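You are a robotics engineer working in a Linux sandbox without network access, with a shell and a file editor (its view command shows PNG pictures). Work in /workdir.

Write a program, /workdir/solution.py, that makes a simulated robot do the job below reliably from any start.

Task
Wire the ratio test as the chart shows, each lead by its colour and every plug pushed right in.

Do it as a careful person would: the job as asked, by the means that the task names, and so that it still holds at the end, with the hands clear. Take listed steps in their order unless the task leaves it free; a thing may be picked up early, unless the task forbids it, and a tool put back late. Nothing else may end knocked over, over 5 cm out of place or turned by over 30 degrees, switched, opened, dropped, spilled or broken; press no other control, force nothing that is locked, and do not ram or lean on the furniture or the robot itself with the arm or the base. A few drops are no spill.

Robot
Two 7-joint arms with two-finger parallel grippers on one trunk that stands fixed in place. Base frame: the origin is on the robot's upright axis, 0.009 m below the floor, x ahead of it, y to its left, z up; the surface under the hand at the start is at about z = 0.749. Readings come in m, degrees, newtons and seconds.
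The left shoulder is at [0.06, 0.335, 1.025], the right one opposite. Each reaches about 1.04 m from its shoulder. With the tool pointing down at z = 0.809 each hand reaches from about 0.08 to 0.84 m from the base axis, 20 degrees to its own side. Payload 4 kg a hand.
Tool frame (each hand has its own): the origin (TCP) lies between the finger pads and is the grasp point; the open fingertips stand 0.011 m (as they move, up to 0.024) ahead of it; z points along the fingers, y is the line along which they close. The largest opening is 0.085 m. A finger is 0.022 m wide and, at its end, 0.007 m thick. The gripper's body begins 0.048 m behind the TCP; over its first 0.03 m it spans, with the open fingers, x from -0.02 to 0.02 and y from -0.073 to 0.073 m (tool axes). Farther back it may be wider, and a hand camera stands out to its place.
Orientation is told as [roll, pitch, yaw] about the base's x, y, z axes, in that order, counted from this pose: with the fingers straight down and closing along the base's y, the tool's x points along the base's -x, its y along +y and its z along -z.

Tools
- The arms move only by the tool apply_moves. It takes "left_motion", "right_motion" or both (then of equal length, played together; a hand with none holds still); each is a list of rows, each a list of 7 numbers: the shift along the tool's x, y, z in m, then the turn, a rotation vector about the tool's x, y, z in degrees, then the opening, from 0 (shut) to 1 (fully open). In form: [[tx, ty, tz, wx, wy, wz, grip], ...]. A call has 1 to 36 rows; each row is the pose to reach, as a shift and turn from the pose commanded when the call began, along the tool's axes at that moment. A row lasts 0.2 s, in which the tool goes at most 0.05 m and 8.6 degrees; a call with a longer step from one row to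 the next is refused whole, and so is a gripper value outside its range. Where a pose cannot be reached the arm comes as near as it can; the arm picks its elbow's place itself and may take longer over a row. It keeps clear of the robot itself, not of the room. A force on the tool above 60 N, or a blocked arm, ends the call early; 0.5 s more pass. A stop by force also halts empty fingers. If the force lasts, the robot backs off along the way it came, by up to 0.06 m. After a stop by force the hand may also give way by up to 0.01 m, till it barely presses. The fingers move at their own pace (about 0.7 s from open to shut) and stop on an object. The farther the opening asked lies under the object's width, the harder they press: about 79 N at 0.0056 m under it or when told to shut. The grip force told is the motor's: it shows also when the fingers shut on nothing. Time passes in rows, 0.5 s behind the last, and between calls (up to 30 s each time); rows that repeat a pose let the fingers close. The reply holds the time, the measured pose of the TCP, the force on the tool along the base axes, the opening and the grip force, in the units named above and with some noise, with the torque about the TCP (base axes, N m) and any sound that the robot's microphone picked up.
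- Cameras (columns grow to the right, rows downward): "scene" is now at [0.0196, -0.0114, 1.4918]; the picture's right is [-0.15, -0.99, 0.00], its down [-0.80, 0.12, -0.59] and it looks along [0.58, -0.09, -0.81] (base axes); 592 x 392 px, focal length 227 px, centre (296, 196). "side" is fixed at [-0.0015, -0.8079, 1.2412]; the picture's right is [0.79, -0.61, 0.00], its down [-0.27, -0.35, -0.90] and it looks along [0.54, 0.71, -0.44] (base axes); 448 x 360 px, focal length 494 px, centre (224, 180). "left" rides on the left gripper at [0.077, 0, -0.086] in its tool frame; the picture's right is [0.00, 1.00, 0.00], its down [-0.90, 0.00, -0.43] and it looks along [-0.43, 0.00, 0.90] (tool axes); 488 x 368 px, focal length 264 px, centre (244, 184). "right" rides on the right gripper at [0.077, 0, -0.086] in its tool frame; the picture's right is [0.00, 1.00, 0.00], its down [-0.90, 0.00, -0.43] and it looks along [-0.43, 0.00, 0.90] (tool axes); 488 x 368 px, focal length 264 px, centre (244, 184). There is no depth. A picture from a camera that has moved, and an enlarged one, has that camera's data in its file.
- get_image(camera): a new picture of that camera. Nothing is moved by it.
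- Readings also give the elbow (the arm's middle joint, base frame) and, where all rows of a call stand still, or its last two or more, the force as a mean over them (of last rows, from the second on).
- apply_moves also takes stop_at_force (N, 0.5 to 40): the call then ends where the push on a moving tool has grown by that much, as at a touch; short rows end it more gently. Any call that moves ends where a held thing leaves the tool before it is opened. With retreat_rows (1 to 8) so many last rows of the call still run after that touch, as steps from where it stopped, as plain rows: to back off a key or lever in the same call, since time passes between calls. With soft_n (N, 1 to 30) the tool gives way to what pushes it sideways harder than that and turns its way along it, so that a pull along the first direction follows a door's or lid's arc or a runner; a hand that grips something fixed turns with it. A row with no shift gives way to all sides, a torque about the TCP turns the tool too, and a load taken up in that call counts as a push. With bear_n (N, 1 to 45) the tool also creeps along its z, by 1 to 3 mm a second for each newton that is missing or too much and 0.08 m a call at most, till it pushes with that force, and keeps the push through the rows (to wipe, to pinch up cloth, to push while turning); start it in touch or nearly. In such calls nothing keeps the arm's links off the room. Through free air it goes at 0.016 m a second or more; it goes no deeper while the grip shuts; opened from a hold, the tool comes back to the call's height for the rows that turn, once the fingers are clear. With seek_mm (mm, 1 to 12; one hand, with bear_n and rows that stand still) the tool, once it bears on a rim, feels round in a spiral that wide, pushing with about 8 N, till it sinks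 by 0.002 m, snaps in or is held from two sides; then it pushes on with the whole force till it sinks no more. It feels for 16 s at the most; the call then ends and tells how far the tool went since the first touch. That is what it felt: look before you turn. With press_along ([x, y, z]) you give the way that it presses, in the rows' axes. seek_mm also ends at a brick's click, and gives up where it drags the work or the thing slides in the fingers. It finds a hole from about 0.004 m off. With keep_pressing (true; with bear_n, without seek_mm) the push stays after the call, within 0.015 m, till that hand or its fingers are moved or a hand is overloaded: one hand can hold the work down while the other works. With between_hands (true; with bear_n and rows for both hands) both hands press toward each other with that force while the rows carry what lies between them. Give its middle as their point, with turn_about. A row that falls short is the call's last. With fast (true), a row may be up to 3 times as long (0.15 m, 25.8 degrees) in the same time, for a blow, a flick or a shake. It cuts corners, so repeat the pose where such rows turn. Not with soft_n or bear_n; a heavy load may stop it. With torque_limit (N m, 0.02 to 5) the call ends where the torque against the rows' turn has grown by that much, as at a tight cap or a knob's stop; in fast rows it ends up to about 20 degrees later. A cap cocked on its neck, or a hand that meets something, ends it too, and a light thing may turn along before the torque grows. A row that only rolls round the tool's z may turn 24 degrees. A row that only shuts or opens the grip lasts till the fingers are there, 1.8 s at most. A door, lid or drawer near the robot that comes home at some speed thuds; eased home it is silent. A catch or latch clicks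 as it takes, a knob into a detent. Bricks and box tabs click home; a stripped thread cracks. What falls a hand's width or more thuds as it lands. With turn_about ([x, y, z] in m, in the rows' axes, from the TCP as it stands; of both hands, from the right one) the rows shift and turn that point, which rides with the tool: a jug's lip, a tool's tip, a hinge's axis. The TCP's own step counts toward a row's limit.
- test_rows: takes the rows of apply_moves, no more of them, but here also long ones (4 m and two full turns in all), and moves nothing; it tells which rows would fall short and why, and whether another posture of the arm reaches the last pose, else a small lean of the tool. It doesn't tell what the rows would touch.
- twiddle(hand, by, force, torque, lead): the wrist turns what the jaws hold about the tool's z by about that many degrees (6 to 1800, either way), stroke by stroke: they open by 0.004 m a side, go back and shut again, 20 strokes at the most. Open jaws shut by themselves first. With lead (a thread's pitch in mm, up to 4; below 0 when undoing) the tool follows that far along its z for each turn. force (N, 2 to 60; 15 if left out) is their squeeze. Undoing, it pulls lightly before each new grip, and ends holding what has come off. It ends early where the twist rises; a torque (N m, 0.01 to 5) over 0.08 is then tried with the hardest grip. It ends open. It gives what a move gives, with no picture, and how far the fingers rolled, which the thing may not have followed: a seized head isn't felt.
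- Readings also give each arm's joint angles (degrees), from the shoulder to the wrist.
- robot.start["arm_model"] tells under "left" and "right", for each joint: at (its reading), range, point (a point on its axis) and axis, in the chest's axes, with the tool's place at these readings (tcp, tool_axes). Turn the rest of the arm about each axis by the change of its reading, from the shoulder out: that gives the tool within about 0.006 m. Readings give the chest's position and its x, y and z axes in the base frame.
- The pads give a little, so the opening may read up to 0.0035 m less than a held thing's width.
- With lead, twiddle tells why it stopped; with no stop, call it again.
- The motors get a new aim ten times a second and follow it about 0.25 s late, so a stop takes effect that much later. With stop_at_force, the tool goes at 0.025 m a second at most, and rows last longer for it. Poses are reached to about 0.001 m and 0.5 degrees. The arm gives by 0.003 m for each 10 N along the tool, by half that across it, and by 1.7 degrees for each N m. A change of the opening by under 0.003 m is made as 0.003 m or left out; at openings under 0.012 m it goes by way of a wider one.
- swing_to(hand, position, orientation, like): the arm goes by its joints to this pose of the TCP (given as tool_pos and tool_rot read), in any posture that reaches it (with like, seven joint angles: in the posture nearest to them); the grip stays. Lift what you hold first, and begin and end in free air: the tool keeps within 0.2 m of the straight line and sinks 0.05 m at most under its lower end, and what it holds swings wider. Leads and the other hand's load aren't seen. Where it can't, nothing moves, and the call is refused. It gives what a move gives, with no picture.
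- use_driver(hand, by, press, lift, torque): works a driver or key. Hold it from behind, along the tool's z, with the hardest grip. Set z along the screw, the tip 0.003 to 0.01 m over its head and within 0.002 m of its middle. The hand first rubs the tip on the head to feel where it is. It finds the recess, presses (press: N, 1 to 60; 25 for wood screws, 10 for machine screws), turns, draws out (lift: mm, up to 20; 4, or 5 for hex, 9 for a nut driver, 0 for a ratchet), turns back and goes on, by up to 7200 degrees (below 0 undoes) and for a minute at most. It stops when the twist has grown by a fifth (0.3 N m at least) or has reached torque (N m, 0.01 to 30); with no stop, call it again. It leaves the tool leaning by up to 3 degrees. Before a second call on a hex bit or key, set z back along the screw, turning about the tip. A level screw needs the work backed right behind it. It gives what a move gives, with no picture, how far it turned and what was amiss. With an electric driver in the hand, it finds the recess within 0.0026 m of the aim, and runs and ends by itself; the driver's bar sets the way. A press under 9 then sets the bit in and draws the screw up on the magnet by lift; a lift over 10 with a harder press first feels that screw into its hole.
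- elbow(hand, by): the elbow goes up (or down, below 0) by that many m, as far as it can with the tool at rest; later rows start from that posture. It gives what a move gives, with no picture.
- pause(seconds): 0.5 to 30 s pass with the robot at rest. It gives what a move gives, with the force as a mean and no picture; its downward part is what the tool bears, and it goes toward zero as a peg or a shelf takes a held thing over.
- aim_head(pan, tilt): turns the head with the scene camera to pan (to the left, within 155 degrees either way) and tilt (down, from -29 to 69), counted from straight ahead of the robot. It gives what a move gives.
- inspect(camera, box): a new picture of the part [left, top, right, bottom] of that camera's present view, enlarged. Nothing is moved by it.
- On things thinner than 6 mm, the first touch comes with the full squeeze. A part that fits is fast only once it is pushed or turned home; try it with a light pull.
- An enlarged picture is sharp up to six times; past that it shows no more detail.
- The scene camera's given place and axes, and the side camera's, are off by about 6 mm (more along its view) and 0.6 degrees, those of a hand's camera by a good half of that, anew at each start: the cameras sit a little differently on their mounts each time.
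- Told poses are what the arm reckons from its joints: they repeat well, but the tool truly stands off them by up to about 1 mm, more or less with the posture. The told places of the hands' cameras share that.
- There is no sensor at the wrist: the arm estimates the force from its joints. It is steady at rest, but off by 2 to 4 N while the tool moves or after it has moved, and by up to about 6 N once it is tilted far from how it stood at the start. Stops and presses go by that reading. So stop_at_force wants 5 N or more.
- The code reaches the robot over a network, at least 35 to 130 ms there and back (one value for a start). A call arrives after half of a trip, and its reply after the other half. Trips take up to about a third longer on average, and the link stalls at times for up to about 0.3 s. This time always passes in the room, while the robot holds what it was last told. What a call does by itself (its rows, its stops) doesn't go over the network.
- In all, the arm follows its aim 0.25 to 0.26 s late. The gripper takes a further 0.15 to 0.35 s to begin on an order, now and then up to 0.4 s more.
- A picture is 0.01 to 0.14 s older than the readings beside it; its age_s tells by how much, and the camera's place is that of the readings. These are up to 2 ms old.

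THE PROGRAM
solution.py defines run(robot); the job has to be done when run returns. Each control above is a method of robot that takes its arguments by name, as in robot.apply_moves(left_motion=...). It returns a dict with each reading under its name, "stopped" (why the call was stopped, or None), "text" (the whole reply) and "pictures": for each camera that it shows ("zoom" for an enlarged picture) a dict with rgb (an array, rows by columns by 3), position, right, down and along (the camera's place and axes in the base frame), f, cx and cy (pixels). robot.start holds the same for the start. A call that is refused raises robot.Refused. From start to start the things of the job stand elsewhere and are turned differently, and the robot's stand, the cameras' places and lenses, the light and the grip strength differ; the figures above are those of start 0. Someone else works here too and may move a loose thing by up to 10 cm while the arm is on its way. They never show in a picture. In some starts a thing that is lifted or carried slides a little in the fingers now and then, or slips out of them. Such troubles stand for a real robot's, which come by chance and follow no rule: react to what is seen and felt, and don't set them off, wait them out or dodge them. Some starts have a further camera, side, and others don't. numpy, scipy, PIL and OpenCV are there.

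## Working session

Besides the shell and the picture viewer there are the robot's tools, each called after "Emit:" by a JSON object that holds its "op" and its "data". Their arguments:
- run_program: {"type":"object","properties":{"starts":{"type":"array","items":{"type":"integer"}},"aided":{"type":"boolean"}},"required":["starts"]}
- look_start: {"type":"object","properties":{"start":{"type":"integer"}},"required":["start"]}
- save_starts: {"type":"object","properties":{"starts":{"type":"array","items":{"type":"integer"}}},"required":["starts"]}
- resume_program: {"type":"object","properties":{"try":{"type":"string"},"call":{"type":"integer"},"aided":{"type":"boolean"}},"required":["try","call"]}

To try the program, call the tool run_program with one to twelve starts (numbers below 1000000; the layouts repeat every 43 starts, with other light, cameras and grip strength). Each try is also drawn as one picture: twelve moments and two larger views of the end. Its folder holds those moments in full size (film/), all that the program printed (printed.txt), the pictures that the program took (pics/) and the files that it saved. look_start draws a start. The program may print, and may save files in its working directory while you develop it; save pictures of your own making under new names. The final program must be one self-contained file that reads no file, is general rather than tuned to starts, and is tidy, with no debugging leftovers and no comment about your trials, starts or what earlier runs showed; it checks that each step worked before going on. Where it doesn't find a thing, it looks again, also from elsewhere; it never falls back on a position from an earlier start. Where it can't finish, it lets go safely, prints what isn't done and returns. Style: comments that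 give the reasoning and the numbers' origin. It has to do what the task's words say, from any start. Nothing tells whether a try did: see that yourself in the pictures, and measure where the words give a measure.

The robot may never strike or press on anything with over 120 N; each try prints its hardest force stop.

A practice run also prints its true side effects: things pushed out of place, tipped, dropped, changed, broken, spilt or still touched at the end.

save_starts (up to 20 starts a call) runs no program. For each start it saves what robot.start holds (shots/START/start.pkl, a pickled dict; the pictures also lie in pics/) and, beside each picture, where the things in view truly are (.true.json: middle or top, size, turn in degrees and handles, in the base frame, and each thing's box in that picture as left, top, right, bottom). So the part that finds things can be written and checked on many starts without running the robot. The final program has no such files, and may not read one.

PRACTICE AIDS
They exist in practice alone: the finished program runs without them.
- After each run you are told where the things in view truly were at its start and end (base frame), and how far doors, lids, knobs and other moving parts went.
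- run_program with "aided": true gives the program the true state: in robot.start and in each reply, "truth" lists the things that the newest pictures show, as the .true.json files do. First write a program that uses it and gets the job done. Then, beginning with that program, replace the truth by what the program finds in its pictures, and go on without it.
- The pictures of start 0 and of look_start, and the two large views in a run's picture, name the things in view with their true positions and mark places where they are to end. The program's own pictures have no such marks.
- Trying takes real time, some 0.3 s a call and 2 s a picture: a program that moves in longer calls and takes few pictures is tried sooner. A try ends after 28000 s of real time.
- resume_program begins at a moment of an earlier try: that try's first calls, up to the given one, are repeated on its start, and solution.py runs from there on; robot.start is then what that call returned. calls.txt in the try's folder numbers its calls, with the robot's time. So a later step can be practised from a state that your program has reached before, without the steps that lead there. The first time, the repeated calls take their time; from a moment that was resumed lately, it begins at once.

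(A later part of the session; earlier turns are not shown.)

```bash
cd /workdir && cat src/d_bench.py src/e_grip.py
```

```text
from c_arm import *  #DEV

SOCKETS = ("STANDARD S1", "STANDARD S2", "COMPARATOR NK", "COMPARATOR NL", "COMPARATOR XK",
           "COMPARATOR XL", "BURDEN OUT", "BURDEN IN", "UNDER TEST S1", "UNDER TEST S2")
SOCKET_IS_RED = [True, False, True, False, True, False, False, True, True, False]
PITCH = 0.040
# Per instrument: its sockets, and at that pitch its width, its reach in front of and behind
# the sockets, and the height of its panel (m).
INSTRUMENTS = (((0, 1), 0.115, 0.035, 0.081, 0.075), ((2, 3, 4, 5), 0.198, 0.032, 0.092, 0.066),
               ((6, 7), 0.095, 0.033, 0.082, 0.066), ((8, 9), 0.105, 0.035, 0.081, 0.075))


def print_pattern(pictures, sheet):
    """What is printed on a panel at the sheet's height, free of light and cast."""
    pattern = np.zeros(sheet.shape, np.float32)
    for picture in pictures:
        drawn, seen = sheet.draw(picture, picture.rgb[..., 1])
        logs = np.log(drawn + 15)
        fine, coarse = (cv2.GaussianBlur(logs, (0, 0), blur / sheet.cell) for blur in (0.0012, 0.004))
        pattern[seen] = np.clip(fine - coarse, -0.2, 0.2)[seen]
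    return pattern


class Instrument:
    """One of the four boxes. Its origin is the middle of its sockets; it heads away from the robot."""

    def __init__(self, spec, places, scale, pictures):
        self.numbers = spec[0]
        self.width, self.front, self.back, self.height = np.array(spec[1:]) * scale
        own = places[list(self.numbers)]
        self.origin, self.heading = own.mean(axis=0), heading_of(own[0] - own[-1]) - 90
        self.offsets = dict(zip(self.numbers, (own - self.origin) @ level(self.heading + 90)))
        self.pattern = print_pattern(pictures, self.panel(self.origin, self.heading, 0))

    def at(self, back, left, up=0.0):
        return self.origin + back * level(self.heading) + left * level(self.heading + 90) + up * UP

    def corners(self, up):
        return np.array([self.at(back, side * self.width / 2, up) for back, side in
                         ((-self.front, 1), (-self.front, -1), (self.back, -1), (self.back, 1))])

    def shell(self):
        """Points on the box's rim and top, for the gripper to keep clear of."""
        top = self.corners(0.0)
        rim = [np.linspace(a, b, int(length(b - a) / 0.008)) for a, b in zip(top, np.roll(top, 1, axis=0))]
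        face = np.linspace(np.linspace(top[0], top[1], 7), np.linspace(top[3], top[2], 7), 5).reshape(-1, 3)
        return np.vstack([*rim, face, face - 0.035 * UP])

    def panel(self, origin, heading, margin):
        return Sheet(origin + (self.back - self.front) / 2 * level(heading), heading,
                     self.front + self.back - 0.016 + 2 * margin, self.width - 0.016 + 2 * margin, 0.001)

    def match(self, pictures, origin, heading, reach):
        """Best fit of the panel's print within `reach` of there: (score, origin, heading)."""
        sheet = self.panel(origin, heading, reach)
        scores = cv2.matchTemplate(print_pattern(pictures, sheet), self.pattern, cv2.TM_CCORR)
        best = np.array(np.unravel_index(scores.argmax(), scores.shape))
        shift = (best - (np.array(scores.shape) - 1) / 2) * sheet.cell @ sheet.axes
        return float(scores.max() / np.square(self.pattern).sum()), origin + shift, heading

    def follow(self, pictures):
        """Finds the box again by its panel's print; tells how far its sockets have moved."""
        def best(origin, heading, turns, reach):
            return max((self.match(pictures, origin, heading + t, reach) for t in turns), key=lambda m: m[0])
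        found = here = self.match(pictures, self.origin, self.heading, 0.0)
        if here[0] < 0.75:
            found = best(self.origin, self.heading, range(-4, 5), 0.008)
        if found[0] < 0.5:
            found = best(self.origin, self.heading, range(-42, 43, 3), 0.12)
            found = best(*found[1:], np.arange(-2, 2.1, 0.5), 0.004)
        log("   follow", self.numbers, round(here[0], 2), round(found[0], 2), ((found[1] - self.origin) * 1e3).round(1), round(found[2] - self.heading, 1))  #LOG
        if found[0] < max(0.3, here[0] + 0.08):
            return 0.0
        before = self.corners(0)
        _, self.origin, self.heading = found
        return float(np.linalg.norm(self.corners(0) - before, axis=1)[:2].max())


def adjust(sights, places, cameras):
    """Fits the sockets' places and the cameras' mounts to all sights of the sockets, each
    (camera, picture data, socket numbers, pixels). The mounts are held toward zero by their
    told errors: 6 mm and 0.6 degrees for the head, about half of that for the hands."""
    spread = np.concatenate([np.repeat([0.006, 0.0105], 3) * (1 if c.name == "scene" else 0.5) for c in cameras])

    def unpack(x):
        return x[:places.size].reshape(-1, 3), dict(zip(cameras, x[places.size:].reshape(-1, 6)))

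    def misses(x):
        points, mounts = unpack(x)
        seen = [(Picture(data, mounts[camera]).project(points[numbers]) - pixels).ravel() / 0.4
                for camera, data, numbers, pixels in sights]
        flat = [np.diff(points[list(spec[0]), 2]) / 0.0002 for spec in INSTRUMENTS]
        return np.concatenate([*seen, *flat, x[places.size:] / spread])

    fit = optimize.least_squares(misses, np.r_[places.ravel(), 0 * spread], x_scale=0.001)
    fit = optimize.least_squares(misses, fit.x, x_scale=0.001, loss="cauchy", f_scale=3.0)
    points, mounts = unpack(fit.x)
    for camera in cameras:
        camera.mount = mounts[camera]
        log(" mount", camera.name, (camera.mount[:3] * 1e3).round(1), np.degrees(camera.mount[3:]).round(2))  #LOG
    log(" rms px", (0.4 * np.sqrt(np.mean(fit.fun ** 2))).round(2), (0.4 * np.abs(fit.fun).max()).round(2), [len(s[2]) for s in sights])  #LOG
    return points, 0.4 * np.abs(fit.fun).max()


class Bench:
    """What is known of the bench: the instruments, the height of the mat, and the leads on it."""

    def __init__(self, robot, hands):
        self.robot, self.hands, self.head = robot, hands, Camera(robot, "scene")
        self.seated = {}  # socket number: colour of the plug that is home in it

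    def aim(self, pan, tilt):
        self.robot.aim_head(pan=float(pan), tilt=float(np.clip(tilt, -29, 69)))
        self.head.take()

    def sockets_from_head(self, sheet):
        """The ten sockets from left to right, at the sheet's height, and the pictures."""
        corners = sheet.point(list(itertools.product(*((0, n) for n in sheet.shape))))
        pictures, discs = self.head.cover(corners, 950), []
        for picture in pictures:
            for place, is_red in find_discs(picture, sheet):
                if all(length(place - other) > 0.01 for other, _ in discs):
                    discs.append((place, is_red))
        pairs = [(a, b) for a, b in itertools.permutations(discs, 2)
                 if a[1] != b[1] and a[0][1] > b[0][1] and abs(length(a[0] - b[0]) / PITCH - 1) < 0.18]
        row = [disc for pair in sorted(pairs, key=lambda pair: -pair[0][0][1]) for disc in pair]
        if [is_red for _, is_red in row] != SOCKET_IS_RED:
            raise Trouble("the ten sockets aren't all in view")
        return np.array([place for place, _ in row]), pictures

    @staticmethod
    def sight(camera, picture, places):
        """Where this picture shows the sockets. Those of one colour are 8 cm apart or more, so
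        a disc within 3.5 cm of a socket's rough place is that socket."""
        low, high = places.min(axis=0), places.max(axis=0)
        sheet = Sheet((low + high) / 2, 0, *(high - low)[:2] + 0.1, 0.001)
        numbers, pixels = [], []
        for place, is_red in find_discs(picture, sheet):
            away = np.linalg.norm(places - place, axis=1) + (np.array(SOCKET_IS_RED) != is_red)
            if away.min() < 0.035 and length(place - picture.position) < 0.0014 * picture.f:
                numbers.append(int(away.argmin()))
                pixels.append(picture.project(disc_centre(picture, place)[0]))
        return camera, picture.data, numbers, np.reshape(pixels, (-1, 2))

    def survey(self):
        """Finds the sockets roughly by the head, then exactly, and with them the cameras'
        mounts, from views of both hands at different turns and tilts."""
        # The sheet's height is a first guess only: a bench with low boxes on it.
        places, _ = self.sockets_from_head(Sheet([0.62, 0, 0.81], 0, 0.5, 1.15, 0.001))
        self.middle = places.mean(axis=0)
        self.heading = heading_of(places[:4].mean(axis=0) - places[6:].mean(axis=0)) - 90
        self.aim(heading_of(self.middle) / 2 + self.heading / 2, 55)
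        sights = []
        for hand, out in zip(self.hands, (1, -1)):
            for along, turn, tilt in ((0.2, 50, 25), (0.15, 0, 60), (-0.1, -10, 60), (0.0, -55, 30)):
                nearest = np.argsort(abs((places - self.middle) @ level(self.heading + 90) - along * out))
                target = places[nearest[:4]].mean(axis=0)
                pose = hand.easiest([looking_at(target, self.heading + turn * out, tilt - less, 0.24)
                                     for less in (0, 10, 20)])
                if pose is not None:
                    hand.go(pose)
                    hand.go(pose)
                    sights.append(self.sight(hand.camera, hand.camera.take(), places))
            hand.park()
        pictures = self.head.cover(self.field(), 900)
        sights += [self.sight(self.head, picture, places) for picture in pictures]
        counts = np.bincount([n for sight in sights if sight[0] is not self.head for n in sight[2]], minlength=10)
        places, worst = adjust(sights, places, [self.head, *(hand.camera for hand in self.hands)])
        if counts.min() < 2 or worst > 4:
            raise Trouble("the views of the sockets don't agree")
        pictures = [Picture(picture.data, self.head.mount) for picture in pictures]
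        self.scale = np.mean(np.linalg.norm(places[::2] - places[1::2], axis=1)) / PITCH
        self.instruments = [Instrument(spec, places, self.scale, pictures) for spec in INSTRUMENTS]
        self.z = float(np.mean([box.origin[2] - box.height for box in self.instruments]))
        log(" scale", self.scale, "z", self.z, [(b.origin.round(4).tolist(), round(b.heading, 1)) for b in self.instruments], counts)  #LOG

    def field(self):
        """Corners of the part of the bench that holds the instruments and the leads."""
        ahead, left = level(self.heading), level(self.heading + 90)
        return np.array([self.middle + back * ahead + side * half * left + up * UP
                         for back, half, up in ((0.11, 0.42, 0.0), (-0.31, 0.46, -0.07)) for side in (1, -1)])

    def floor_sheet(self, cell):
        middle = self.middle - 0.15 * level(self.heading)
        return Sheet([*middle[:2], self.z + PLUG_RADIUS], self.heading, 0.5, 1.05, cell)

    def box_of(self, number):
        return next(box for box in self.instruments if number in box.numbers)

    def socket(self, number):
        box = self.box_of(number)
        return box.at(0, box.offsets[number])

    def obstacles(self):
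        """Points on everything rigid that the gripper has to keep clear of."""
        plugs = [self.socket(number) + PLUG_RADIUS * level(angle) + up * UP for number in self.seated
                 for angle in range(0, 360, 45) for up in (0.01, 0.03)]
        return np.vstack([*(box.shell() for box in self.instruments), *plugs])

    def labels(self, pictures, sheet):
        """Colour labels of the bench top on this sheet; the instruments count as unseen."""
        merged = np.full(sheet.shape, UNSEEN, np.uint8)
        for picture in pictures:
            free = np.ones(sheet.shape, np.uint8)
            for box in self.instruments:
                corners = np.vstack([box.corners(0), box.corners(-box.height)]) - picture.position
                shadow = picture.position + corners * (sheet.middle[2] - picture.position[2]) / corners[:, 2:]
                cv2.fillConvexPoly(free, cv2.convexHull(np.int32(sheet.cells(shadow)[:, ::-1].round())), 0)
            labels = label_colours(picture, sheet, cv2.erode(free, disc(0.005, sheet)) > 0)
            merged = np.where(labels != UNSEEN, labels, merged)
        return merged

    def look(self):
        """A new look from the head, with the hands at rest."""
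        self.pictures = self.head.cover(self.field(), 900)
        for box in self.instruments:
            box.follow(self.pictures)
        self.sheet = self.floor_sheet(0.001)
        self.map = self.labels(self.pictures, self.sheet)
        mat = cv2.morphologyEx(np.uint8(self.map == MAT), cv2.MORPH_OPEN, disc(0.015, self.sheet))
        patches = ndimage.label(mat)[0]
        mat = np.uint8(patches == 1 + np.bincount(patches.ravel())[1:].argmax())
        self.top = cv2.fillConvexPoly(np.zeros_like(mat), cv2.convexHull(cv2.findNonZero(mat)), 1) > 0
        dump("map", self.map)  #LOG
from d_bench import *  #DEV

# A plug is picked with the camera on its cord's side and the fingers leaning 15 degrees toward
# the pin. Turned upright, it is then held from the front, with the wrist clear above the
# panels and the camera looking down past the plug at the pin and the socket.
PICK_TILT = -15.0
FIRM = 0.0035  # least bite with which a plug keeps its place under a hard push


class Grip(NamedTuple):
    """A way to take a piece: the hand's pose when its fingers touch down, how far toward the
    pin from the usual place it holds, and what speaks against it."""
    pose: np.ndarray
    slide: float
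    cost: float


def opening_for(piece):
    """2 mm of room on each side of a plug; for a cord, the least that is taken up directly."""
    return 0.0165 if piece.is_plug else 0.0125


def bite(pose, piece, mat_z):
    """How far the fingertips reach past the axis of a piece that lies on the mat."""
    tcp, axes = tool_frame(pose)
    axis = piece.place + np.linspace(TAIL, SHOULDER, 30)[:, None] * level(piece.heading)
    axis[:, 2] = mat_z + (PLUG_RADIUS if piece.is_plug else CORD_RADIUS)
    x, _, z = ((axis - tcp) @ axes).T
    return float((FINGERTIP - z)[abs(x) <= PAD].max(initial=-1))


def best_grip(piece, labels, sheet, bench, like=None):
    """The grip with which the fingers get deepest beside this piece, past whatever else lies
    there and clear of the boxes, or None. `like` is a pose whose side and tilt it has to keep."""
    local = Sheet(piece.place, piece.heading, 0.1, 0.08, 0.001)
    around = ndimage.map_coordinates(labels, np.moveaxis(sheet.cells(local.points()), -1, 0), order=0, cval=MAT)
    on_axis = abs(np.arange(local.shape[1]) - local.half[1]) * local.cell < opening_for(piece) / 2 + 0.001
    around[(around == piece.colour) & on_axis] = MAT
    heights, obstacles = bench.z + heights_of(around, local), bench.obstacles()
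    obstacles = obstacles[np.argsort(np.linalg.norm(obstacles - piece.place, axis=1))[:400]]
    # (turn from the piece's heading, tilt, slide); the upright ones only serve to lay it elsewhere.
    ways = [(turn, 0.0, slide) for turn in (180, 0) for slide in ((0.003, 0.015, -0.009) if piece.is_plug else (0,))]
    ways += [(180, PICK_TILT, slide) for slide in (0.0, 0.003, -0.003) if piece.is_plug]
    rolls = [roll for roll in sorted(range(-24, 25, 4), key=abs) if piece.is_plug or abs(roll) <= 8]
    grips = []
    for turn, tilt, slide in ways:
        heading = piece.heading + turn
        if like is not None:
            heading = like[3] + wrap(heading - like[3])
            if abs(heading - like[3]) > 25 or tilt < like[4]:
                continue
        for roll in rolls:
            pose = pose_at(piece.place + slide * level(piece.heading), heading, tilt, roll)
            tips = fingertips(pose, opening_for(piece))
            pose[2] += bench.z - tips[:, 2].min()
            if gripper_gap(pose, obstacles) > 0.003:
                tips = fingertips(pose, opening_for(piece))
                lift = (local.sample(heights, tips) - tips[:, 2]).max()
                pose[2] += lift
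                depth = bite(pose, piece, bench.z)
                cost = 1000 * lift + abs(roll) / 5 + 60 * abs(slide) + 4 * (tilt != PICK_TILT or depth < FIRM)
                if depth > -0.0005:
                    grips.append(Grip(pose, slide, cost + 2 * (tilt == PICK_TILT and depth < FIRM)))
                break
    return min(grips, key=lambda grip: grip.cost, default=None)


def find_pin(picture, expected):
    """The gold pin in an enlarged picture of the held plug, where it points straight down:
    the pixel of its tip, and the row where the plug's body begins to hide it."""
    _, green, blue = np.moveaxis(cv2.GaussianBlur(np.float32(picture.rgb), (0, 0), 1.2) + 1, -1, 0)
    # Green over blue, free of the cast: 45 to 80 on the pin, under 20 on its mirror image in
    # the panel, none on the print, the discs or the fingers.
    gold = np.clip((green - blue * np.median(green / blue) - 12) / 28, 0, 1)
    gold = ndimage.grey_closing(gold, (1, 21))  # down its middle the pin mirrors the socket's disc
    half = round(PIN_RADIUS * picture.f / length(expected - picture.position))
    core, side = cv2.blur(gold, (2 * half - 7, 1)), cv2.blur(gold, (7, 1))
    left, right = np.roll(side, half + 6, axis=1), np.roll(side, -half - 6, axis=1)
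    # The tip is where a bar that is no wider than the pin ends; a yellow plug or cord is wider.
    bar = cv2.blur(core - 0.35 * (left + right) - 0.3 * np.maximum(left, right), (1, half))
    ending = np.roll(bar, half, axis=0) - 0.5 * np.roll(cv2.blur(core, (1, 5)), -4, axis=0)
    u, v = picture.project(expected).round().astype(int)
    window = np.zeros(gold.shape, bool)
    window[max(v - 8 * half, 2 * half):v + 8 * half, max(u - 2 * half, 0):u + 2 * half] = True
    row, column = np.unravel_index((ending * window).argmax(), gold.shape)
    if ending[row, column] < 0.3:
        return None
    on = (core - np.minimum(left, right))[:, column] > 0.4 * core[row - half, column]
    runs = ndimage.label(ndimage.binary_closing(on, np.ones(5)))[0]
    rows = np.flatnonzero(on & (runs == runs[row - half]))
    if not half < len(rows) < 7 * half:
        return None
    end = gold[rows[-1] - half:rows[-1], column - half - 4:column + half + 5].mean(axis=0)
    middle = column + np.average(np.arange(-half - 4, half + 5), weights=end)
    log("   pin", round(float(ending[row, column]), 2), int(u), int(v), round(middle, 1), rows[-1], rows[0])  #LOG
    mark(picture, [(middle, rows[-1]), (middle, rows[0])])  #LOG
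    return np.array([middle, rows[-1] + 0.5]), rows[0] - 0.5


def find_ring(picture, near, scale):
    """The socket's bright metal ring within 7 mm of `near`, or None."""
    sheet = Sheet(near, 0, 0.026, 0.026, 0.0002)
    green = np.log(sheet.draw(picture, cv2.GaussianBlur(picture.rgb[..., 1], (0, 0), 1))[0] + 15)
    hole, ring, disc = (ring_means(green, sheet.cell, a * scale, b * scale, 12)
                        for a, b in ((0.0015, 0.0021), (0.0025, 0.003), (0.0035, 0.0045)))
    score = np.sort(ring - np.maximum(hole, disc), axis=0)[2:8].mean(axis=0)
    score[np.linalg.norm(sheet.points() - near, axis=-1) > 0.007] = 0
    log("   ring", score.max().round(2))  #LOG
    if score.max() < 0.15:
        return None
    return sheet.point(ndimage.center_of_mass(np.clip(score - 0.7 * score.max(), 0, None)))


class Held:
    """How a plug sits in the fingers. The pads keep it in the tool's x-z plane, where it can
    slide along itself, lie deeper or shallower, and turn."""

    def __init__(self, hand, scale, slide, depth):
        self.hand, self.scale = hand, scale
        self.state, self.aside = np.array([slide, depth, 0.0]), 0.0

    def local(self, along, across=0.0, state=None):
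        """A point of the plug from the TCP in tool axes; `across` counts away from the hand."""
        slide, depth, turn = self.state if state is None else state
        angle = np.radians(turn - PICK_TILT)
        axis, normal = np.array([-np.cos(angle), 0, np.sin(angle)]), np.array([np.sin(angle), 0, np.cos(angle)])
        return [0, self.aside, GRIP] + (along * self.scale + slide) * axis + (across * self.scale + depth) * normal

    def tip(self):
        tcp, axes = self.hand.frame()
        return tcp + axes @ self.local(TIP)

    def upright(self, tip, heading):
        """The hand's pose that has the plug point straight down with its tip there."""
        pose = pose_at([0, 0, 0], heading, 90 + PICK_TILT - np.clip(self.state[2], -6, 15))
        tcp, axes = tool_frame(pose)
        return shifted(pose, tip - tcp - axes @ self.local(TIP))

    def measure(self, touch=None):
        """Updates the plug's place from a close picture, which is returned. The length of pin
        that shows tells the turn, and then the tip's row the slide. `touch` is the height
        of a panel that the tip stands on, which adds the depth."""
        picture = self.hand.camera.zoom(self.tip() - 0.004 * self.hand.frame()[1][:, 0], 5.5)
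        seen = find_pin(picture, self.tip())
        if seen is None:
            raise Trouble("the held plug's pin doesn't show")
        tcp, axes = self.hand.frame()
        size = length(self.tip() - picture.position) / picture.f

        def misses(state):
            def row(along, across):
                return picture.project(tcp + axes @ self.local(along, across, state))[1]
            out = [(row(TIP - 0.0005, -0.0013) - seen[0][1]) * size / 0.0001,
                   (row(SHOULDER, -PLUG_RADIUS) - seen[1]) * size / 0.0003,
                   *(state - self.state) / [0.0015, 0.0008, 5.0]]
            if touch is not None:
                out.append(((tcp + axes @ self.local(TIP, 0, state))[2] - touch) / 0.0001)
            return out
        self.state = optimize.least_squares(misses, self.state, x_scale=[0.001, 0.001, 1]).x
        self.aside += (seen[0][0] - picture.project(self.tip())[0]) * size
        log("   held", (self.state * [1e3, 1e3, 1]).round(1), round(self.aside * 1e3, 1), np.round(misses(self.state), 1))  #LOG
        return picture
```

```bash
cd /workdir && cat src/f_job.py src/z_dev.py
```

```text
from e_grip import *  #DEV

WIRING = {RED: (0, 2), BLACK: (1, 3), YELLOW: (4, 8), BLUE: (7, 9), WHITE: (5, 6)}
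TETHER = 0.25  # how far from a seated plug the shortest lead's other plug can lie, with slack


class Step(NamedTuple):
    """Something that could be done next: take `piece` and put it into socket `number`, or,
    with no number, pull its lead away from the place `stuck`."""
    cost: float
    piece: Piece
    grip: Grip
    number: int = None
    stuck: np.ndarray = None


class Job:
    def __init__(self, robot):
        self.robot = robot
        self.hands = [Hand(robot, "left"), Hand(robot, "right")]
        self.bench = Bench(robot, self.hands)
        self.tried = []  # pieces that were gone for without a plug going home

    def free_sockets(self, colour):
        return [number for number in WIRING[colour] if number not in self.bench.seated]

    def anchors(self, colour):
        return [self.bench.socket(number) for number in WIRING[colour] if number in self.bench.seated]

    # ---- what to do next

    def steps_for(self, colour):
        bench, free = self.bench, self.free_sockets(colour)
        left = level(bench.heading + 90)
        plugs = find_plugs(bench.map, bench.sheet, colour, bench.top)
        log(COLOURS[colour], [(p.place[:2].round(3).tolist(), round(p.heading), round(p.score, 2)) for p in plugs[:3]])  #LOG

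        def doubt(piece):
            again = sum(t.colour == colour and length(t.place - piece.place) < 0.015 for t in self.tried)
            return 30 * max(0.0, 0.6 - piece.score) + 5 * again
        plugs = sorted(sorted(plugs, key=doubt)[:len(free)], key=lambda plug: -plug.place @ left)
        steps, stuck = [], None
        for k, plug in enumerate(plugs):
            grip = best_grip(plug, bench.map, bench.sheet, bench)
            if grip is None or doubt(plug) > 9:
                stuck = plug.place
            if grip is not None:
                number = free[k] if len(plugs) == len(free) else min(free, key=lambda n: length(bench.socket(n) - plug.place))
                # The end that drags the other one least goes first: dragged plugs land on other leads.
                drag = sum(max(0.0, length(bench.socket(number) - p.place) - TETHER) for p in plugs if p is not plug)
                steps.append(Step(grip.cost + doubt(plug) + 10 * drag, plug, grip, number))
        if stuck is not None or len(plugs) < len(free):
            # A plug can't be reached or seen: it is pulled out by its lead before that is tied down.
            steps = [step._replace(cost=step.cost + 9) for step in steps]
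            cords = find_cords(bench.map, bench.sheet, colour, bench.top)
            ends = self.anchors(colour) + [plug.place for plug in plugs]
            if stuck is None and cords:
                stuck = max(cords, key=lambda cord: sum(length(cord.place - end) for end in ends)).place
            for piece in cords + plugs if stuck is not None else []:
                grip = best_grip(piece, bench.map, bench.sheet, bench)
                if grip is not None and all(length(piece.place - end) > 0.13 for end in self.anchors(colour)):
                    cost = 2 + grip.cost + doubt(piece) + 12 * abs(length(piece.place - stuck) - 0.06)
                    steps.append(Step(cost, piece, grip, stuck=stuck))
        # A cord that shows in several parts lies under others, which it would lift.
        parts = np.bincount(ndimage.label(bench.top & (bench.map == colour), np.ones((3, 3)))[0].ravel())[1:]
        extra = 0.5 * (parts > 100).sum() if len(free) == 2 else -3
        extra += 0.5 * sum(piece.colour == colour for piece in self.tried)
        return [step._replace(cost=step.cost + extra) for step in steps]

    # ---- ways of the hand

    def raised(self, pose, height):
        return np.r_[pose[:2], self.bench.z + height, pose[3:]]

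    def way_to_look(self, pose):
        """High over a grip pose, then down to where the hand's camera looks straight down on it."""
        look = self.raised(pose_at(pose[:3] - 0.025 * level(pose[3]), pose[3], 10), 0.09)
        obstacles = self.bench.obstacles()
        while gripper_gap(look, obstacles) < 0.008:
            look = shifted(look, 0.01 * UP)
        return [self.raised(look, 0.22), look]

    def way_to_socket(self, number, heading, back, tilt):
        """From the front, so as not to sweep through the arches of the leads that are in."""
        over = pose_at(self.bench.socket(number) + (TIP + 0.05) * UP, heading, 90 + PICK_TILT)
        return [pose_at(over[:3] - back * level(self.bench.heading), heading, tilt), over]

    def plan(self, step):
        """The hand, the grip pose (its heading wound either way) and the way to the socket
        that strain an arm least."""
        plans, obstacles = [], self.bench.obstacles()

        def price(strain):
            return strain ** 2 + 10 * (strain > 0.9)
        for hand, winding in itertools.product(self.hands, (-360, 0, 360)):
            pose = np.r_[step.grip.pose[:3], wrap(step.grip.pose[3]) + winding, step.grip.pose[4:]]
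            if abs(pose[3]) > 240:
                continue
            strain, joints = hand.arm.strain(hand.joints(), [hand.pose(), *self.way_to_look(pose), pose])
            cost = 2 * price(strain) + 0.3 * length((pose - hand.rest)[:3]) + abs(pose[3]) / 300
            if step.number is None:
                plans.append((cost, hand, pose, None))
                continue
            for turn, via in itertools.product(sorted(range(-60, 61, 12), key=abs), ((0.12, 50), (0.07, 20))):
                way = self.way_to_socket(step.number, self.bench.box_of(step.number).heading + turn, *via)
                home = shifted(way[-1], -0.066 * UP)
                if gripper_gap(home, obstacles) > 0.002 or turn == 0:
                    strain = hand.arm.strain(joints, [pose, self.raised(pose, 0.09), *way, home])[0]
                    plans.append((cost + price(strain) + abs(turn) / 50, hand, pose, way))
                    if strain < 0.3:
                        break
        cost, hand, pose, way = min(plans, key=lambda plan: plan[0])
        log("  plan", COLOURS[step.piece.colour], step.number, round(step.cost, 1), hand.side[0], pose.round(2), way and way[0][3:5].round(), round(cost, 1))  #LOG
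        return hand, pose, way if cost < 10 else None

    # ---- taking and laying down

    def pick(self, hand, piece, pose):
        """Looks at the piece from close by, feels down beside it and shuts the fingers on it.
        Returns it as found and the grip."""
        bench = self.bench
        hand.opening = opening_for(piece)
        hand.go(*self.way_to_look(pose))
        sheet = Sheet(piece.place, pose[3], 0.14, 0.14, 0.0005)
        labels = bench.labels([hand.camera.take()], sheet)
        dump("near", labels)  #LOG
        found = (find_plugs if piece.is_plug else find_cords)(labels, sheet, piece.colour, True)
        seen = min(found, key=lambda other: length(other.place - piece.place), default=None)
        # What hangs in the air shows in another place from here than from the head.
        if seen is None or length(seen.place - piece.place) > (0.02 if piece.is_plug else 0.009):
            raise Trouble("it isn't where it seemed to lie")
        grip = best_grip(seen, labels, sheet, bench, like=pose)
        log("   near", ((seen.place - piece.place)[:2] * 1e3).round(), round(wrap(seen.heading - piece.heading)), round(seen.score, 2), grip and (grip.pose[4:], grip.slide, round(float(grip.cost), 1)))  #LOG
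        if grip is None:
            raise Trouble("there is no room for the fingers")
        down = shifted(grip.pose, (bench.z - fingertips(grip.pose, hand.opening)[:, 2].min()) * UP)
        back = -tool_frame(down)[1][:, 2] * [1, 1, 0] * (down[5] != 0)
        hand.go(shifted(down, 0.06 * UP + 0.02 * back), shifted(down, 0.035 * UP), step=0.015)
        hand.creep(shifted(down, 0.018 * UP))
        hand.go(shifted(down, 0.017 * UP))
        if not hand.feel(0.033, 8, step=0.003):
            raise Trouble("the fingers didn't find the mat")
        log("   touch", round((hand.pose()[2] - down[2]) * 1e3, 1))  #LOG
        # Bearing down a little, the fingers follow the mat, or slip off a cord, as they shut.
        width = hand.fingers(0.0, sink=0.002)
        log("   touch", round((hand.pose()[2] - down[2]) * 1e3, 1), width)  #LOG
        if width < (0.008 if piece.is_plug else 0.001):
            raise Trouble("the fingers shut on nothing")
        return seen, grip._replace(pose=hand.pose())

    def clear_place(self, piece, pose, stuck):
        """A pose in which to let go of the piece: for a plug with bare mat round it and room for
        the gripper; if the lead is `stuck` somewhere, about 8 cm farther from there."""
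        bench, sheet = self.bench, self.bench.sheet
        own = (bench.map == piece.colour) & (np.linalg.norm(sheet.points() - piece.place, axis=-1) < 0.1)
        room, inside = (cv2.distanceTransform(np.uint8(mask), cv2.DIST_L2, 5) * sheet.cell for mask in
                        (heights_of(np.where(own, MAT, bench.map), sheet) == 0, bench.top))
        places = Sheet(piece.place, 0, 0.3, 0.3, 0.01).points().reshape(-1, 3)
        shifts, obstacles = places - piece.place, bench.obstacles()
        boxes = np.linalg.norm((places[:, None] - obstacles)[..., :2], axis=-1).min(axis=1)

        def short(of, value):
            return np.maximum(0.0, of - value)
        base = (np.linalg.norm(shifts, axis=1) + 30 * short(0.04, sheet.sample(inside, places))
                + 4 * short(0.08, boxes) + 30 * short(0.06, boxes)
                + 30 * short(0.05, (bench.middle - places) @ level(bench.heading)))
        for anchor in self.anchors(piece.colour):
            reach = max(length((piece.place - anchor)[:2]), TETHER if piece.is_plug else 0.17)
            base += 30 * short(0, reach - np.linalg.norm((places - anchor)[:, :2], axis=1))
        if stuck is not None:
            base += 3 * short(0.08, np.linalg.norm(places - stuck, axis=1) - length(piece.place - stuck))
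            base += 3 * short(0.05, -shifts @ level(bench.heading))
            return shifted(pose, shifts[base.argmin()])
        options = []
        for turn in (0, -30, 30, -60, 60):
            pin = level(piece.heading + turn)
            costs = (base + 12 * short(0.026, sheet.sample(room, places)) + abs(turn) / 800
                     + 6 * short(0.012, sheet.sample(room, places + TIP * pin))
                     + 2 * short(0.02, np.linalg.norm(shifts, axis=1))
                     + short(0, shifts @ level(piece.heading)))  # a cord that is pushed springs back
            for k in np.argsort(costs)[:15]:
                blocked = gripper_gap(pose_at(places[k], piece.heading + turn + 180, PICK_TILT), obstacles) < 0.008
                options.append((costs[k] + 0.3 * blocked, pose + [*shifts[k], turn, 0, 0]))
        return min(options, key=lambda option: option[0])[1]

    def lay_down(self, hand, piece, pose, stuck=None):
        place = self.clear_place(piece, pose, stuck)
        log("   NOTE lay", (place - pose)[:4].round(2))  #LOG
        height = max(0.04, hand.pose()[2] - self.bench.z)
        hand.go(self.raised(hand.pose(), height), self.raised(place, height), self.raised(place, 0.03), step=0.015)
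        hand.feel(0.03, 5, step=0.004)
        hand.fingers(0.024)

    # ---- plugging in

    def sight_socket(self, held, near, touch=None):
        picture = held.measure(touch)
        ring = find_ring(picture, near, self.bench.scale)
        if ring is None:
            raise Trouble("the socket doesn't show")
        mark(picture, [picture.project(ring)])  #LOG
        log("   ring off", ((ring - near) * 1e3).round(1))  #LOG
        return ring

    def start_pin(self, held, number, heading):
        """Brings the pin into the socket's mouth; returns the socket's place and the force
        reading in free air. The camera tells the tip's line of sight but hardly how far along
        it the tip is, so the tip first touches the panel just behind the socket's disc. There,
        one picture gives the step from tip to socket, whatever the camera's errors."""
        hand = held.hand
        for _ in range(3):
            socket = self.bench.socket(number)
            hand.creep(held.upright(socket + 0.016 * UP + 0.003 * level(heading), heading))
            ring = self.sight_socket(held, socket)
            hand.creep(held.upright(ring + 0.009 * UP + 0.012 * level(heading), heading))
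            if not hand.feel(0.03, 5):
                raise Trouble("the pin didn't find the panel")
            ring = self.sight_socket(held, ring, touch=ring[2])
            hand.go(shifted(hand.pose(), 0.004 * UP), held.upright(ring + 0.003 * UP, heading), step=0.004)
            for _ in range(3):
                if length((held.tip() - ring)[:2]) > 0.0004:
                    hand.go(held.upright(ring + 0.003 * UP, heading))
            calm = hand.told("ft_force")
            hand.feel(0.016, 7, step=0.0015)
            log("   sunk", round((ring[2] - held.tip()[2]) * 1e3, 1))  #LOG
            if ring[2] - held.tip()[2] > 0.0025:
                return ring, calm
            hand.go(shifted(hand.pose(), 0.008 * UP))
        raise Trouble("the pin doesn't find the socket")

    def plug_in(self, held, number, way):
        hand, heading = held.hand, way[-1][3]
        hand.go(self.raised(hand.pose(), 0.09), *way, step=0.025)
        if hand.width() < 0.008:
            raise Trouble("the plug slipped out")
        self.bench.box_of(number).follow([hand.camera.take()])
        hand.snapped = False
        ring, calm = self.start_pin(held, number, heading)
        for _ in range(3):
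            # Under this height the fingers would be on the panel; 45 N is over the stiffest fit's 36.
            hand.press(calm, ring[2] + 0.013, 45)
            log("   home", round((ring[2] - held.tip()[2]) * 1e3, 1), hand.snapped)  #LOG
            if hand.snapped:
                return
            # The plug stands in the socket by itself: take it anew, deeper between the pads.
            hand.fingers(0.02)
            hand.creep(pose_at(ring + 0.005 * level(heading) + 0.024 * UP, heading, 90 + PICK_TILT))
            if hand.fingers(0.0) < 0.008:
                break
        raise Trouble("the plug doesn't go home")

    def withdraw(self, hand, way):
        pose = hand.pose()
        if pose[4] > 45:
            way = [shifted(pose, -0.03 * tool_frame(pose)[1][:, 2]), way[0], self.raised(way[0], 0.22)]
        else:
            way = [self.raised(pose, 0.22)]
        try:
            hand.park(*way)
        except Trouble:
            hand.swing_to_rest()

    def carry_out(self, step):
        bench = self.bench
        hand, pose, way = self.plan(step)
        self.tried.append(step.piece)
        try:
            piece, grip = self.pick(hand, step.piece, pose)
            depth = bite(grip.pose, piece, bench.z)
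            # A wider grip than the plug's has caught something else as well.
            if way is None or depth < FIRM or abs(grip.pose[4] - PICK_TILT) > 5 or hand.width() > 0.0138:
                self.lay_down(hand, piece, grip.pose, step.stuck)
            else:
                try:
                    self.plug_in(Held(hand, bench.scale, -grip.slide, 0.0085 - depth), step.number, way)
                    bench.seated[step.number] = piece.colour
                    self.tried.pop()
                except Trouble as trouble:
                    log("TROUBLE", trouble)  #LOG
                    print(f"{COLOURS[piece.colour]} plug: {trouble}")
                    if hand.width() > 0.008:
                        hand.go(shifted(hand.pose(), 0.04 * UP), way[0], step=0.015)
                        self.lay_down(hand, piece, grip.pose)
        except (Trouble, self.robot.Refused) as trouble:
            log("TROUBLE", trouble)  #LOG
            print(f"{COLOURS[step.piece.colour]} lead: {trouble}")
        if hand.opening == 0:
            hand.fingers(0.02)
        self.withdraw(hand, way)

    def work(self):
        bench = self.bench
        for hand in self.hands:
            hand.swing_to_rest()
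        bench.survey()
        bench.look()
        for _ in range(STEPS):
            steps = [step for colour in WIRING if self.free_sockets(colour) for step in self.steps_for(colour)]
            if not steps:
                break
            self.carry_out(min(steps, key=lambda step: step.cost))
            bench.look()
        print(len(bench.seated), "seated;", len(self.tried), "extra")


STEPS = 24


def run(robot):
    Job(robot).work()


import pickle, traceback
np.set_printoptions(suppress=True, linewidth=200)
_L = {"n": 0, "pic": 0, "f": None, "calls": 0}
PAL = np.uint8([[255,0,0],[0,0,0],[255,220,0],[0,80,255],[255,255,255],[90,150,90],[128,0,128]])
def log(*a):
    if _L["f"] is None: _L["f"] = open("log.txt", "w")
    print(f"[{_L['calls']}|{_L['pic']}]", *a, file=_L["f"], flush=True)
def dump(name, labels):
    cv2.imwrite(f"d{_L['pic']:03d}_{name}.png", PAL[labels][..., ::-1])
def mark(picture, pts):
    log("MARK", [(round(float(u), 1), round(float(v), 1)) for u, v in pts])
def spy(*a): pass
class _Tap:
    def __init__(s, r): s.r = r; s.start = r.start; s.Refused = r.Refused
    def __getattr__(s, k):
        f = getattr(s.r, k)
        def g(**kw):
            rep = f(**kw); _L["calls"] += 1
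            if rep.get("pictures"):
                _L["pic"] += 1
                d = dict(list(rep["pictures"].values())[0], camera=kw["camera"], truth=rep.get("truth"), last={k: v for k, v in _L.get("last", {}).items() if k not in ("pictures", "truth", "text")})
                d["rgb"] = cv2.imencode(".jpg", d["rgb"], [cv2.IMWRITE_JPEG_QUALITY, 97, cv2.IMWRITE_JPEG_SAMPLING_FACTOR, cv2.IMWRITE_JPEG_SAMPLING_FACTOR_444])[1]
                with open("pics.pkl", "ab") as o: pickle.dump(d, o)
            elif "time_s" in rep: _L["last"] = rep
            return rep
        return g
_run = run
def run(robot):
    try: _run(_Tap(robot))
    except Exception: print(traceback.format_exc()[-900:])
```

```bash
cd /workdir && cat build.py sm.py hv.py; ls runs | tail -20; ls; cat t5.py t6.py
```

```text
import sys,glob,re
final='final' in sys.argv
out=''
for f in sorted(glob.glob('/workdir/src/[a-y]_*.py')):
    t=''.join(l for l in open(f) if '#DEV' not in l and not(final and '#LOG' in l))
    out+=t.strip('\n')+'\n\n\n'
out=out.rstrip('\n')+'\n'
if not final: out+=open('/workdir/src/z_dev.py').read()+'\n'+'\n'.join(a for a in sys.argv[1:])+'\n'
open('/workdir/solution.py','w').write(out); compile(out,'s','exec'); print(len(out.split('\n')),'lines')
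import sys,re
from dv import rundir
# sm.py start[:from:to] ... compact per-step summary
for a in sys.argv[1:]:
    s,*r=a.split(':'); steps=[]
    for l in open(rundir(s)+'/log.txt'):
        m=re.match(r'\[(\d+)\|(\d+)\] +(\w+) (.*)',l)
        if not m: continue
        k,t=m[3],re.sub(r' +',' ',m[4]).replace('[ ','[').replace(' ]',']').replace('. ',' ').replace('.]',']').replace('array','').replace('0.','.')
        if k=='plan': steps.append(f'{m[1]}|{m[2]} '+m[4].split('[')[0]+re.sub(r' +',' ','['+m[4].split('[',1)[1]).replace('. ',' ').replace('[ ','[').replace(' ]',']'))
        elif not steps: continue
        elif k=='near': steps[-1]+=' n'+re.sub(r' +',' ',m[4].split('(')[0]).replace('. ',' ').replace('.]',']').replace('[ ','[').strip()
        elif k=='touch' and ' ' in t: steps[-1]+=' t'+m[4].replace(' 0.0','/')
        elif k=='held': steps[-1]+=' h'+str([round(float(v)) for v in m[4].split(']')[0][1:].split()]).replace(' ','')
        elif k in('sunk','home'): steps[-1]+=f' {k} '+m[4].replace(' True','!').replace(' False','?')
        elif k=='NOTE': steps[-1]+=' '+re.sub(r' +',' ',m[4])
        elif k=='TROUBLE': steps[-1]+=' !!'+re.sub(r'stopped in row \d+ \(\w+ hand\): ','',m[4])[:28]
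    print('==',rundir(s)[14:],len(steps))
    for i,x in list(enumerate(steps))[slice(*[int(v) for v in r]) if r else slice(None)]:
        if r or not x.endswith('!'): print(i,x[:260])
from dv import *
from a_geo import *
# hv.py cols start:pic,... : head look that ended with this picture (rectified at table level) 
ims=[]
for a in sys.argv[2:]:
    s,sel=a.split(':'); P=pics(s)
    for i in eval('['+sel+']'):
        if i<0: i=len(P)+i
        if P[i]['camera']!='scene': im=cv2.resize(marked(s)[i]['rgb'],(530,400)); ims.append(np.pad(im,((0,0),(35,35),(0,0)))); continue
        m=re.findall(r'\(\[([-\d., ]+)\]',[l for l in open(rundir(s)+'/log.txt') if ' scale ' in l][0]); o=np.array([eval(x) for x in m])
        hd=heading_of(o[0]-o[3])-90; sh=Sheet((o[0]+o[3])/2-0.03*level(hd)-0.07*UP,hd,0.56,0.84,0.0014); im=np.zeros((*sh.shape,3),np.uint8); j=i
        while P[j] and P[j]['camera']=='scene' and P[j]['f']>600 and j>i-6:
            d,seen=sh.draw(Picture(P[j],np.zeros(6))); im[seen]=d[seen]; j-=1
        im=im[:400,:600].copy(); cv2.putText(im,f'{s}:{i}',(5,22),0,0.7,(255,255,0),2); ims.append(im)
save('a',mont(ims,int(sys.argv[1])))
007_start0
008_start14
008_start17
008_start22
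008_start24
008_start25
008_start28
008_start4
008_start7
009_start5
010_start5
011_start5
012_start1
012_start2
012_start5
013_start5
014_start1
014_start2
014_start4
014_start5
base.py
build.py
dv.py
ed.py
geo.py
hv.py
mont.py
nv.py
out.sh
pics
pm.py
runs
shots
sm.py
sm.sh
solution.py
src
start0
t1.py
t2.py
t3.py
t4.py
t5.py
t6.py
v
x1.py
from dv import *
from f_job import *
def bench_of(s):
    L=open(rundir(s)+'/log.txt').read(); b=Bench.__new__(Bench); b.seated={}
    mounts={m[0]:np.r_[np.array(m[1].split(),float)/1e3,np.radians(np.array(m[2].split(),float))] for m in re.findall(r'mount (\w+) \[(.*?)\] \[(.*?)\]',L)}
    m=re.search(r' scale (\S+) z (\S+) (\[\(.*\)\])',L); b.scale,b.z=float(m[1]),float(m[2]); pl=[]
    for (o,h),spec in zip(eval(m[3]),INSTRUMENTS):
        n=len(spec[0]); pl+=[np.array(o)+level(h+90)*PITCH*b.scale*((n-1)/2-k) for k in range(n)]
    pl=np.array(pl); b.instruments=[Instrument(sp,pl,b.scale,[]) for sp in INSTRUMENTS]
    b.middle=pl.mean(0); b.heading=heading_of(pl[:4].mean(0)-pl[6:].mean(0))-90; b.mounts=mounts
    return b
if __name__=='__main__':
  ims=[]; builtins.log=lambda *a:None
  for s in ('014_start4','014_start1','014_start2','014_start5'):
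    P=pics(s); b=bench_of(s); L=open(rundir(s)+'/log.txt').read(); old={int(m[0]):m[1:] for m in re.findall(r'\|(\d+)\]    pin \d+ \(.*\) (\S+) (\d+) (\d+)',L)}; D=[]
    for i,p in enumerate(P):
        if p and p['camera']!='scene' and p['f']>1000:
            pic=Picture(p,np.zeros(6)); r=find_pin(pic,pic.position+0.152*pic.ray([245,160]))
            d=None if r is None or i not in old else np.array([r[0][0],r[0][1]-.5,r[1]+.5])-np.array(old[i],float)
            if d is None or abs(d).max()>4:
                im=p['rgb'].copy()
                if r: [cv2.drawMarker(im,(round(r[0][0]),round(v)),(0,255,255),0,15,3) for v in (r[0][1],r[1])]
                ims.append(cv2.resize(im[:300,174:314],(60,128),interpolation=cv2.INTER_AREA))
            else: D.append(d)
    print(s,len(D),np.mean(D,0).round(1),np.std(D,0).round(1))
    i=int(re.search(r'\|(\d+)\]   plan',L)[1]); I=[j for j in range(i-3,i+1)]; sh=b.floor_sheet(0.001)
    m=b.labels([Picture(P[j],b.mounts['scene']) for j in I],sh); out=''
    T={tuple(t['centre']):t['name'] for j in I for t in P[j]['truth'] if t['name'].endswith('plug')}
    for c in range(5):
        F=find_plugs(m,sh,c,(sh.points()-b.middle)@level(b.heading)>-0.31); used=[]
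        for t,n in T.items():
            if n.startswith(COLOURS[c]):
                f=min(F,key=lambda f:length(f.place-t)); d=np.array(t)-f.place; used.append(id(f)); out+=' %s(%.0f,%.0f %.2f)'%(n[:3],d@level(f.heading)*1e3-6,d@level(f.heading+90)*1e3,f.score)
        out+=' x%.2f'%max([f.score for f in F if id(f) not in used],default=0)
    print(out)
  save('a',mont(ims,20))
from t5 import *
import time
start=pickle.load(open('shots/5/start.pkl','rb'))
class R: pass
R.start=start; hands=[Hand(R,'left'),Hand(R,'right')]
for s in ('014_start4','014_start1','014_start2','014_start5'):
    b=bench_of(s); print(s)
    for n in (0,1,5,6,7,8,9):
        out=f'{n} {b.socket(n)[:2].round(2)!s:14}'; H=b.box_of(n).heading; T=range(-80,81,8)
        poses=[pose_at(b.socket(n)+0.018*UP,H+t,75) for t in T]
        for h in hands:
            for p in poses:
                via=pose_at(p[:3]-0.07*level(b.heading)+0.066*UP,p[3],20)
                st=h.arm.strain(h.rest_joints,[h.rest,via,shifted(p,0.066*UP),p])[0]; out+='#' if st>1 else str(int(st*9.99))
            out+=' | '
        for p in poses:
            b.seated={}; g=gripper_gap(p,b.obstacles()); bl=[]
            for m in range(10):
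                b.seated={m:0}
                if m!=n and gripper_gap(p,b.obstacles()[-16:])<0.002: bl.append(m)
            out+='B' if g<0.002 else str(bl[0]) if bl else '.'
        if n>4 or s[-1]=='5': print(out)
```

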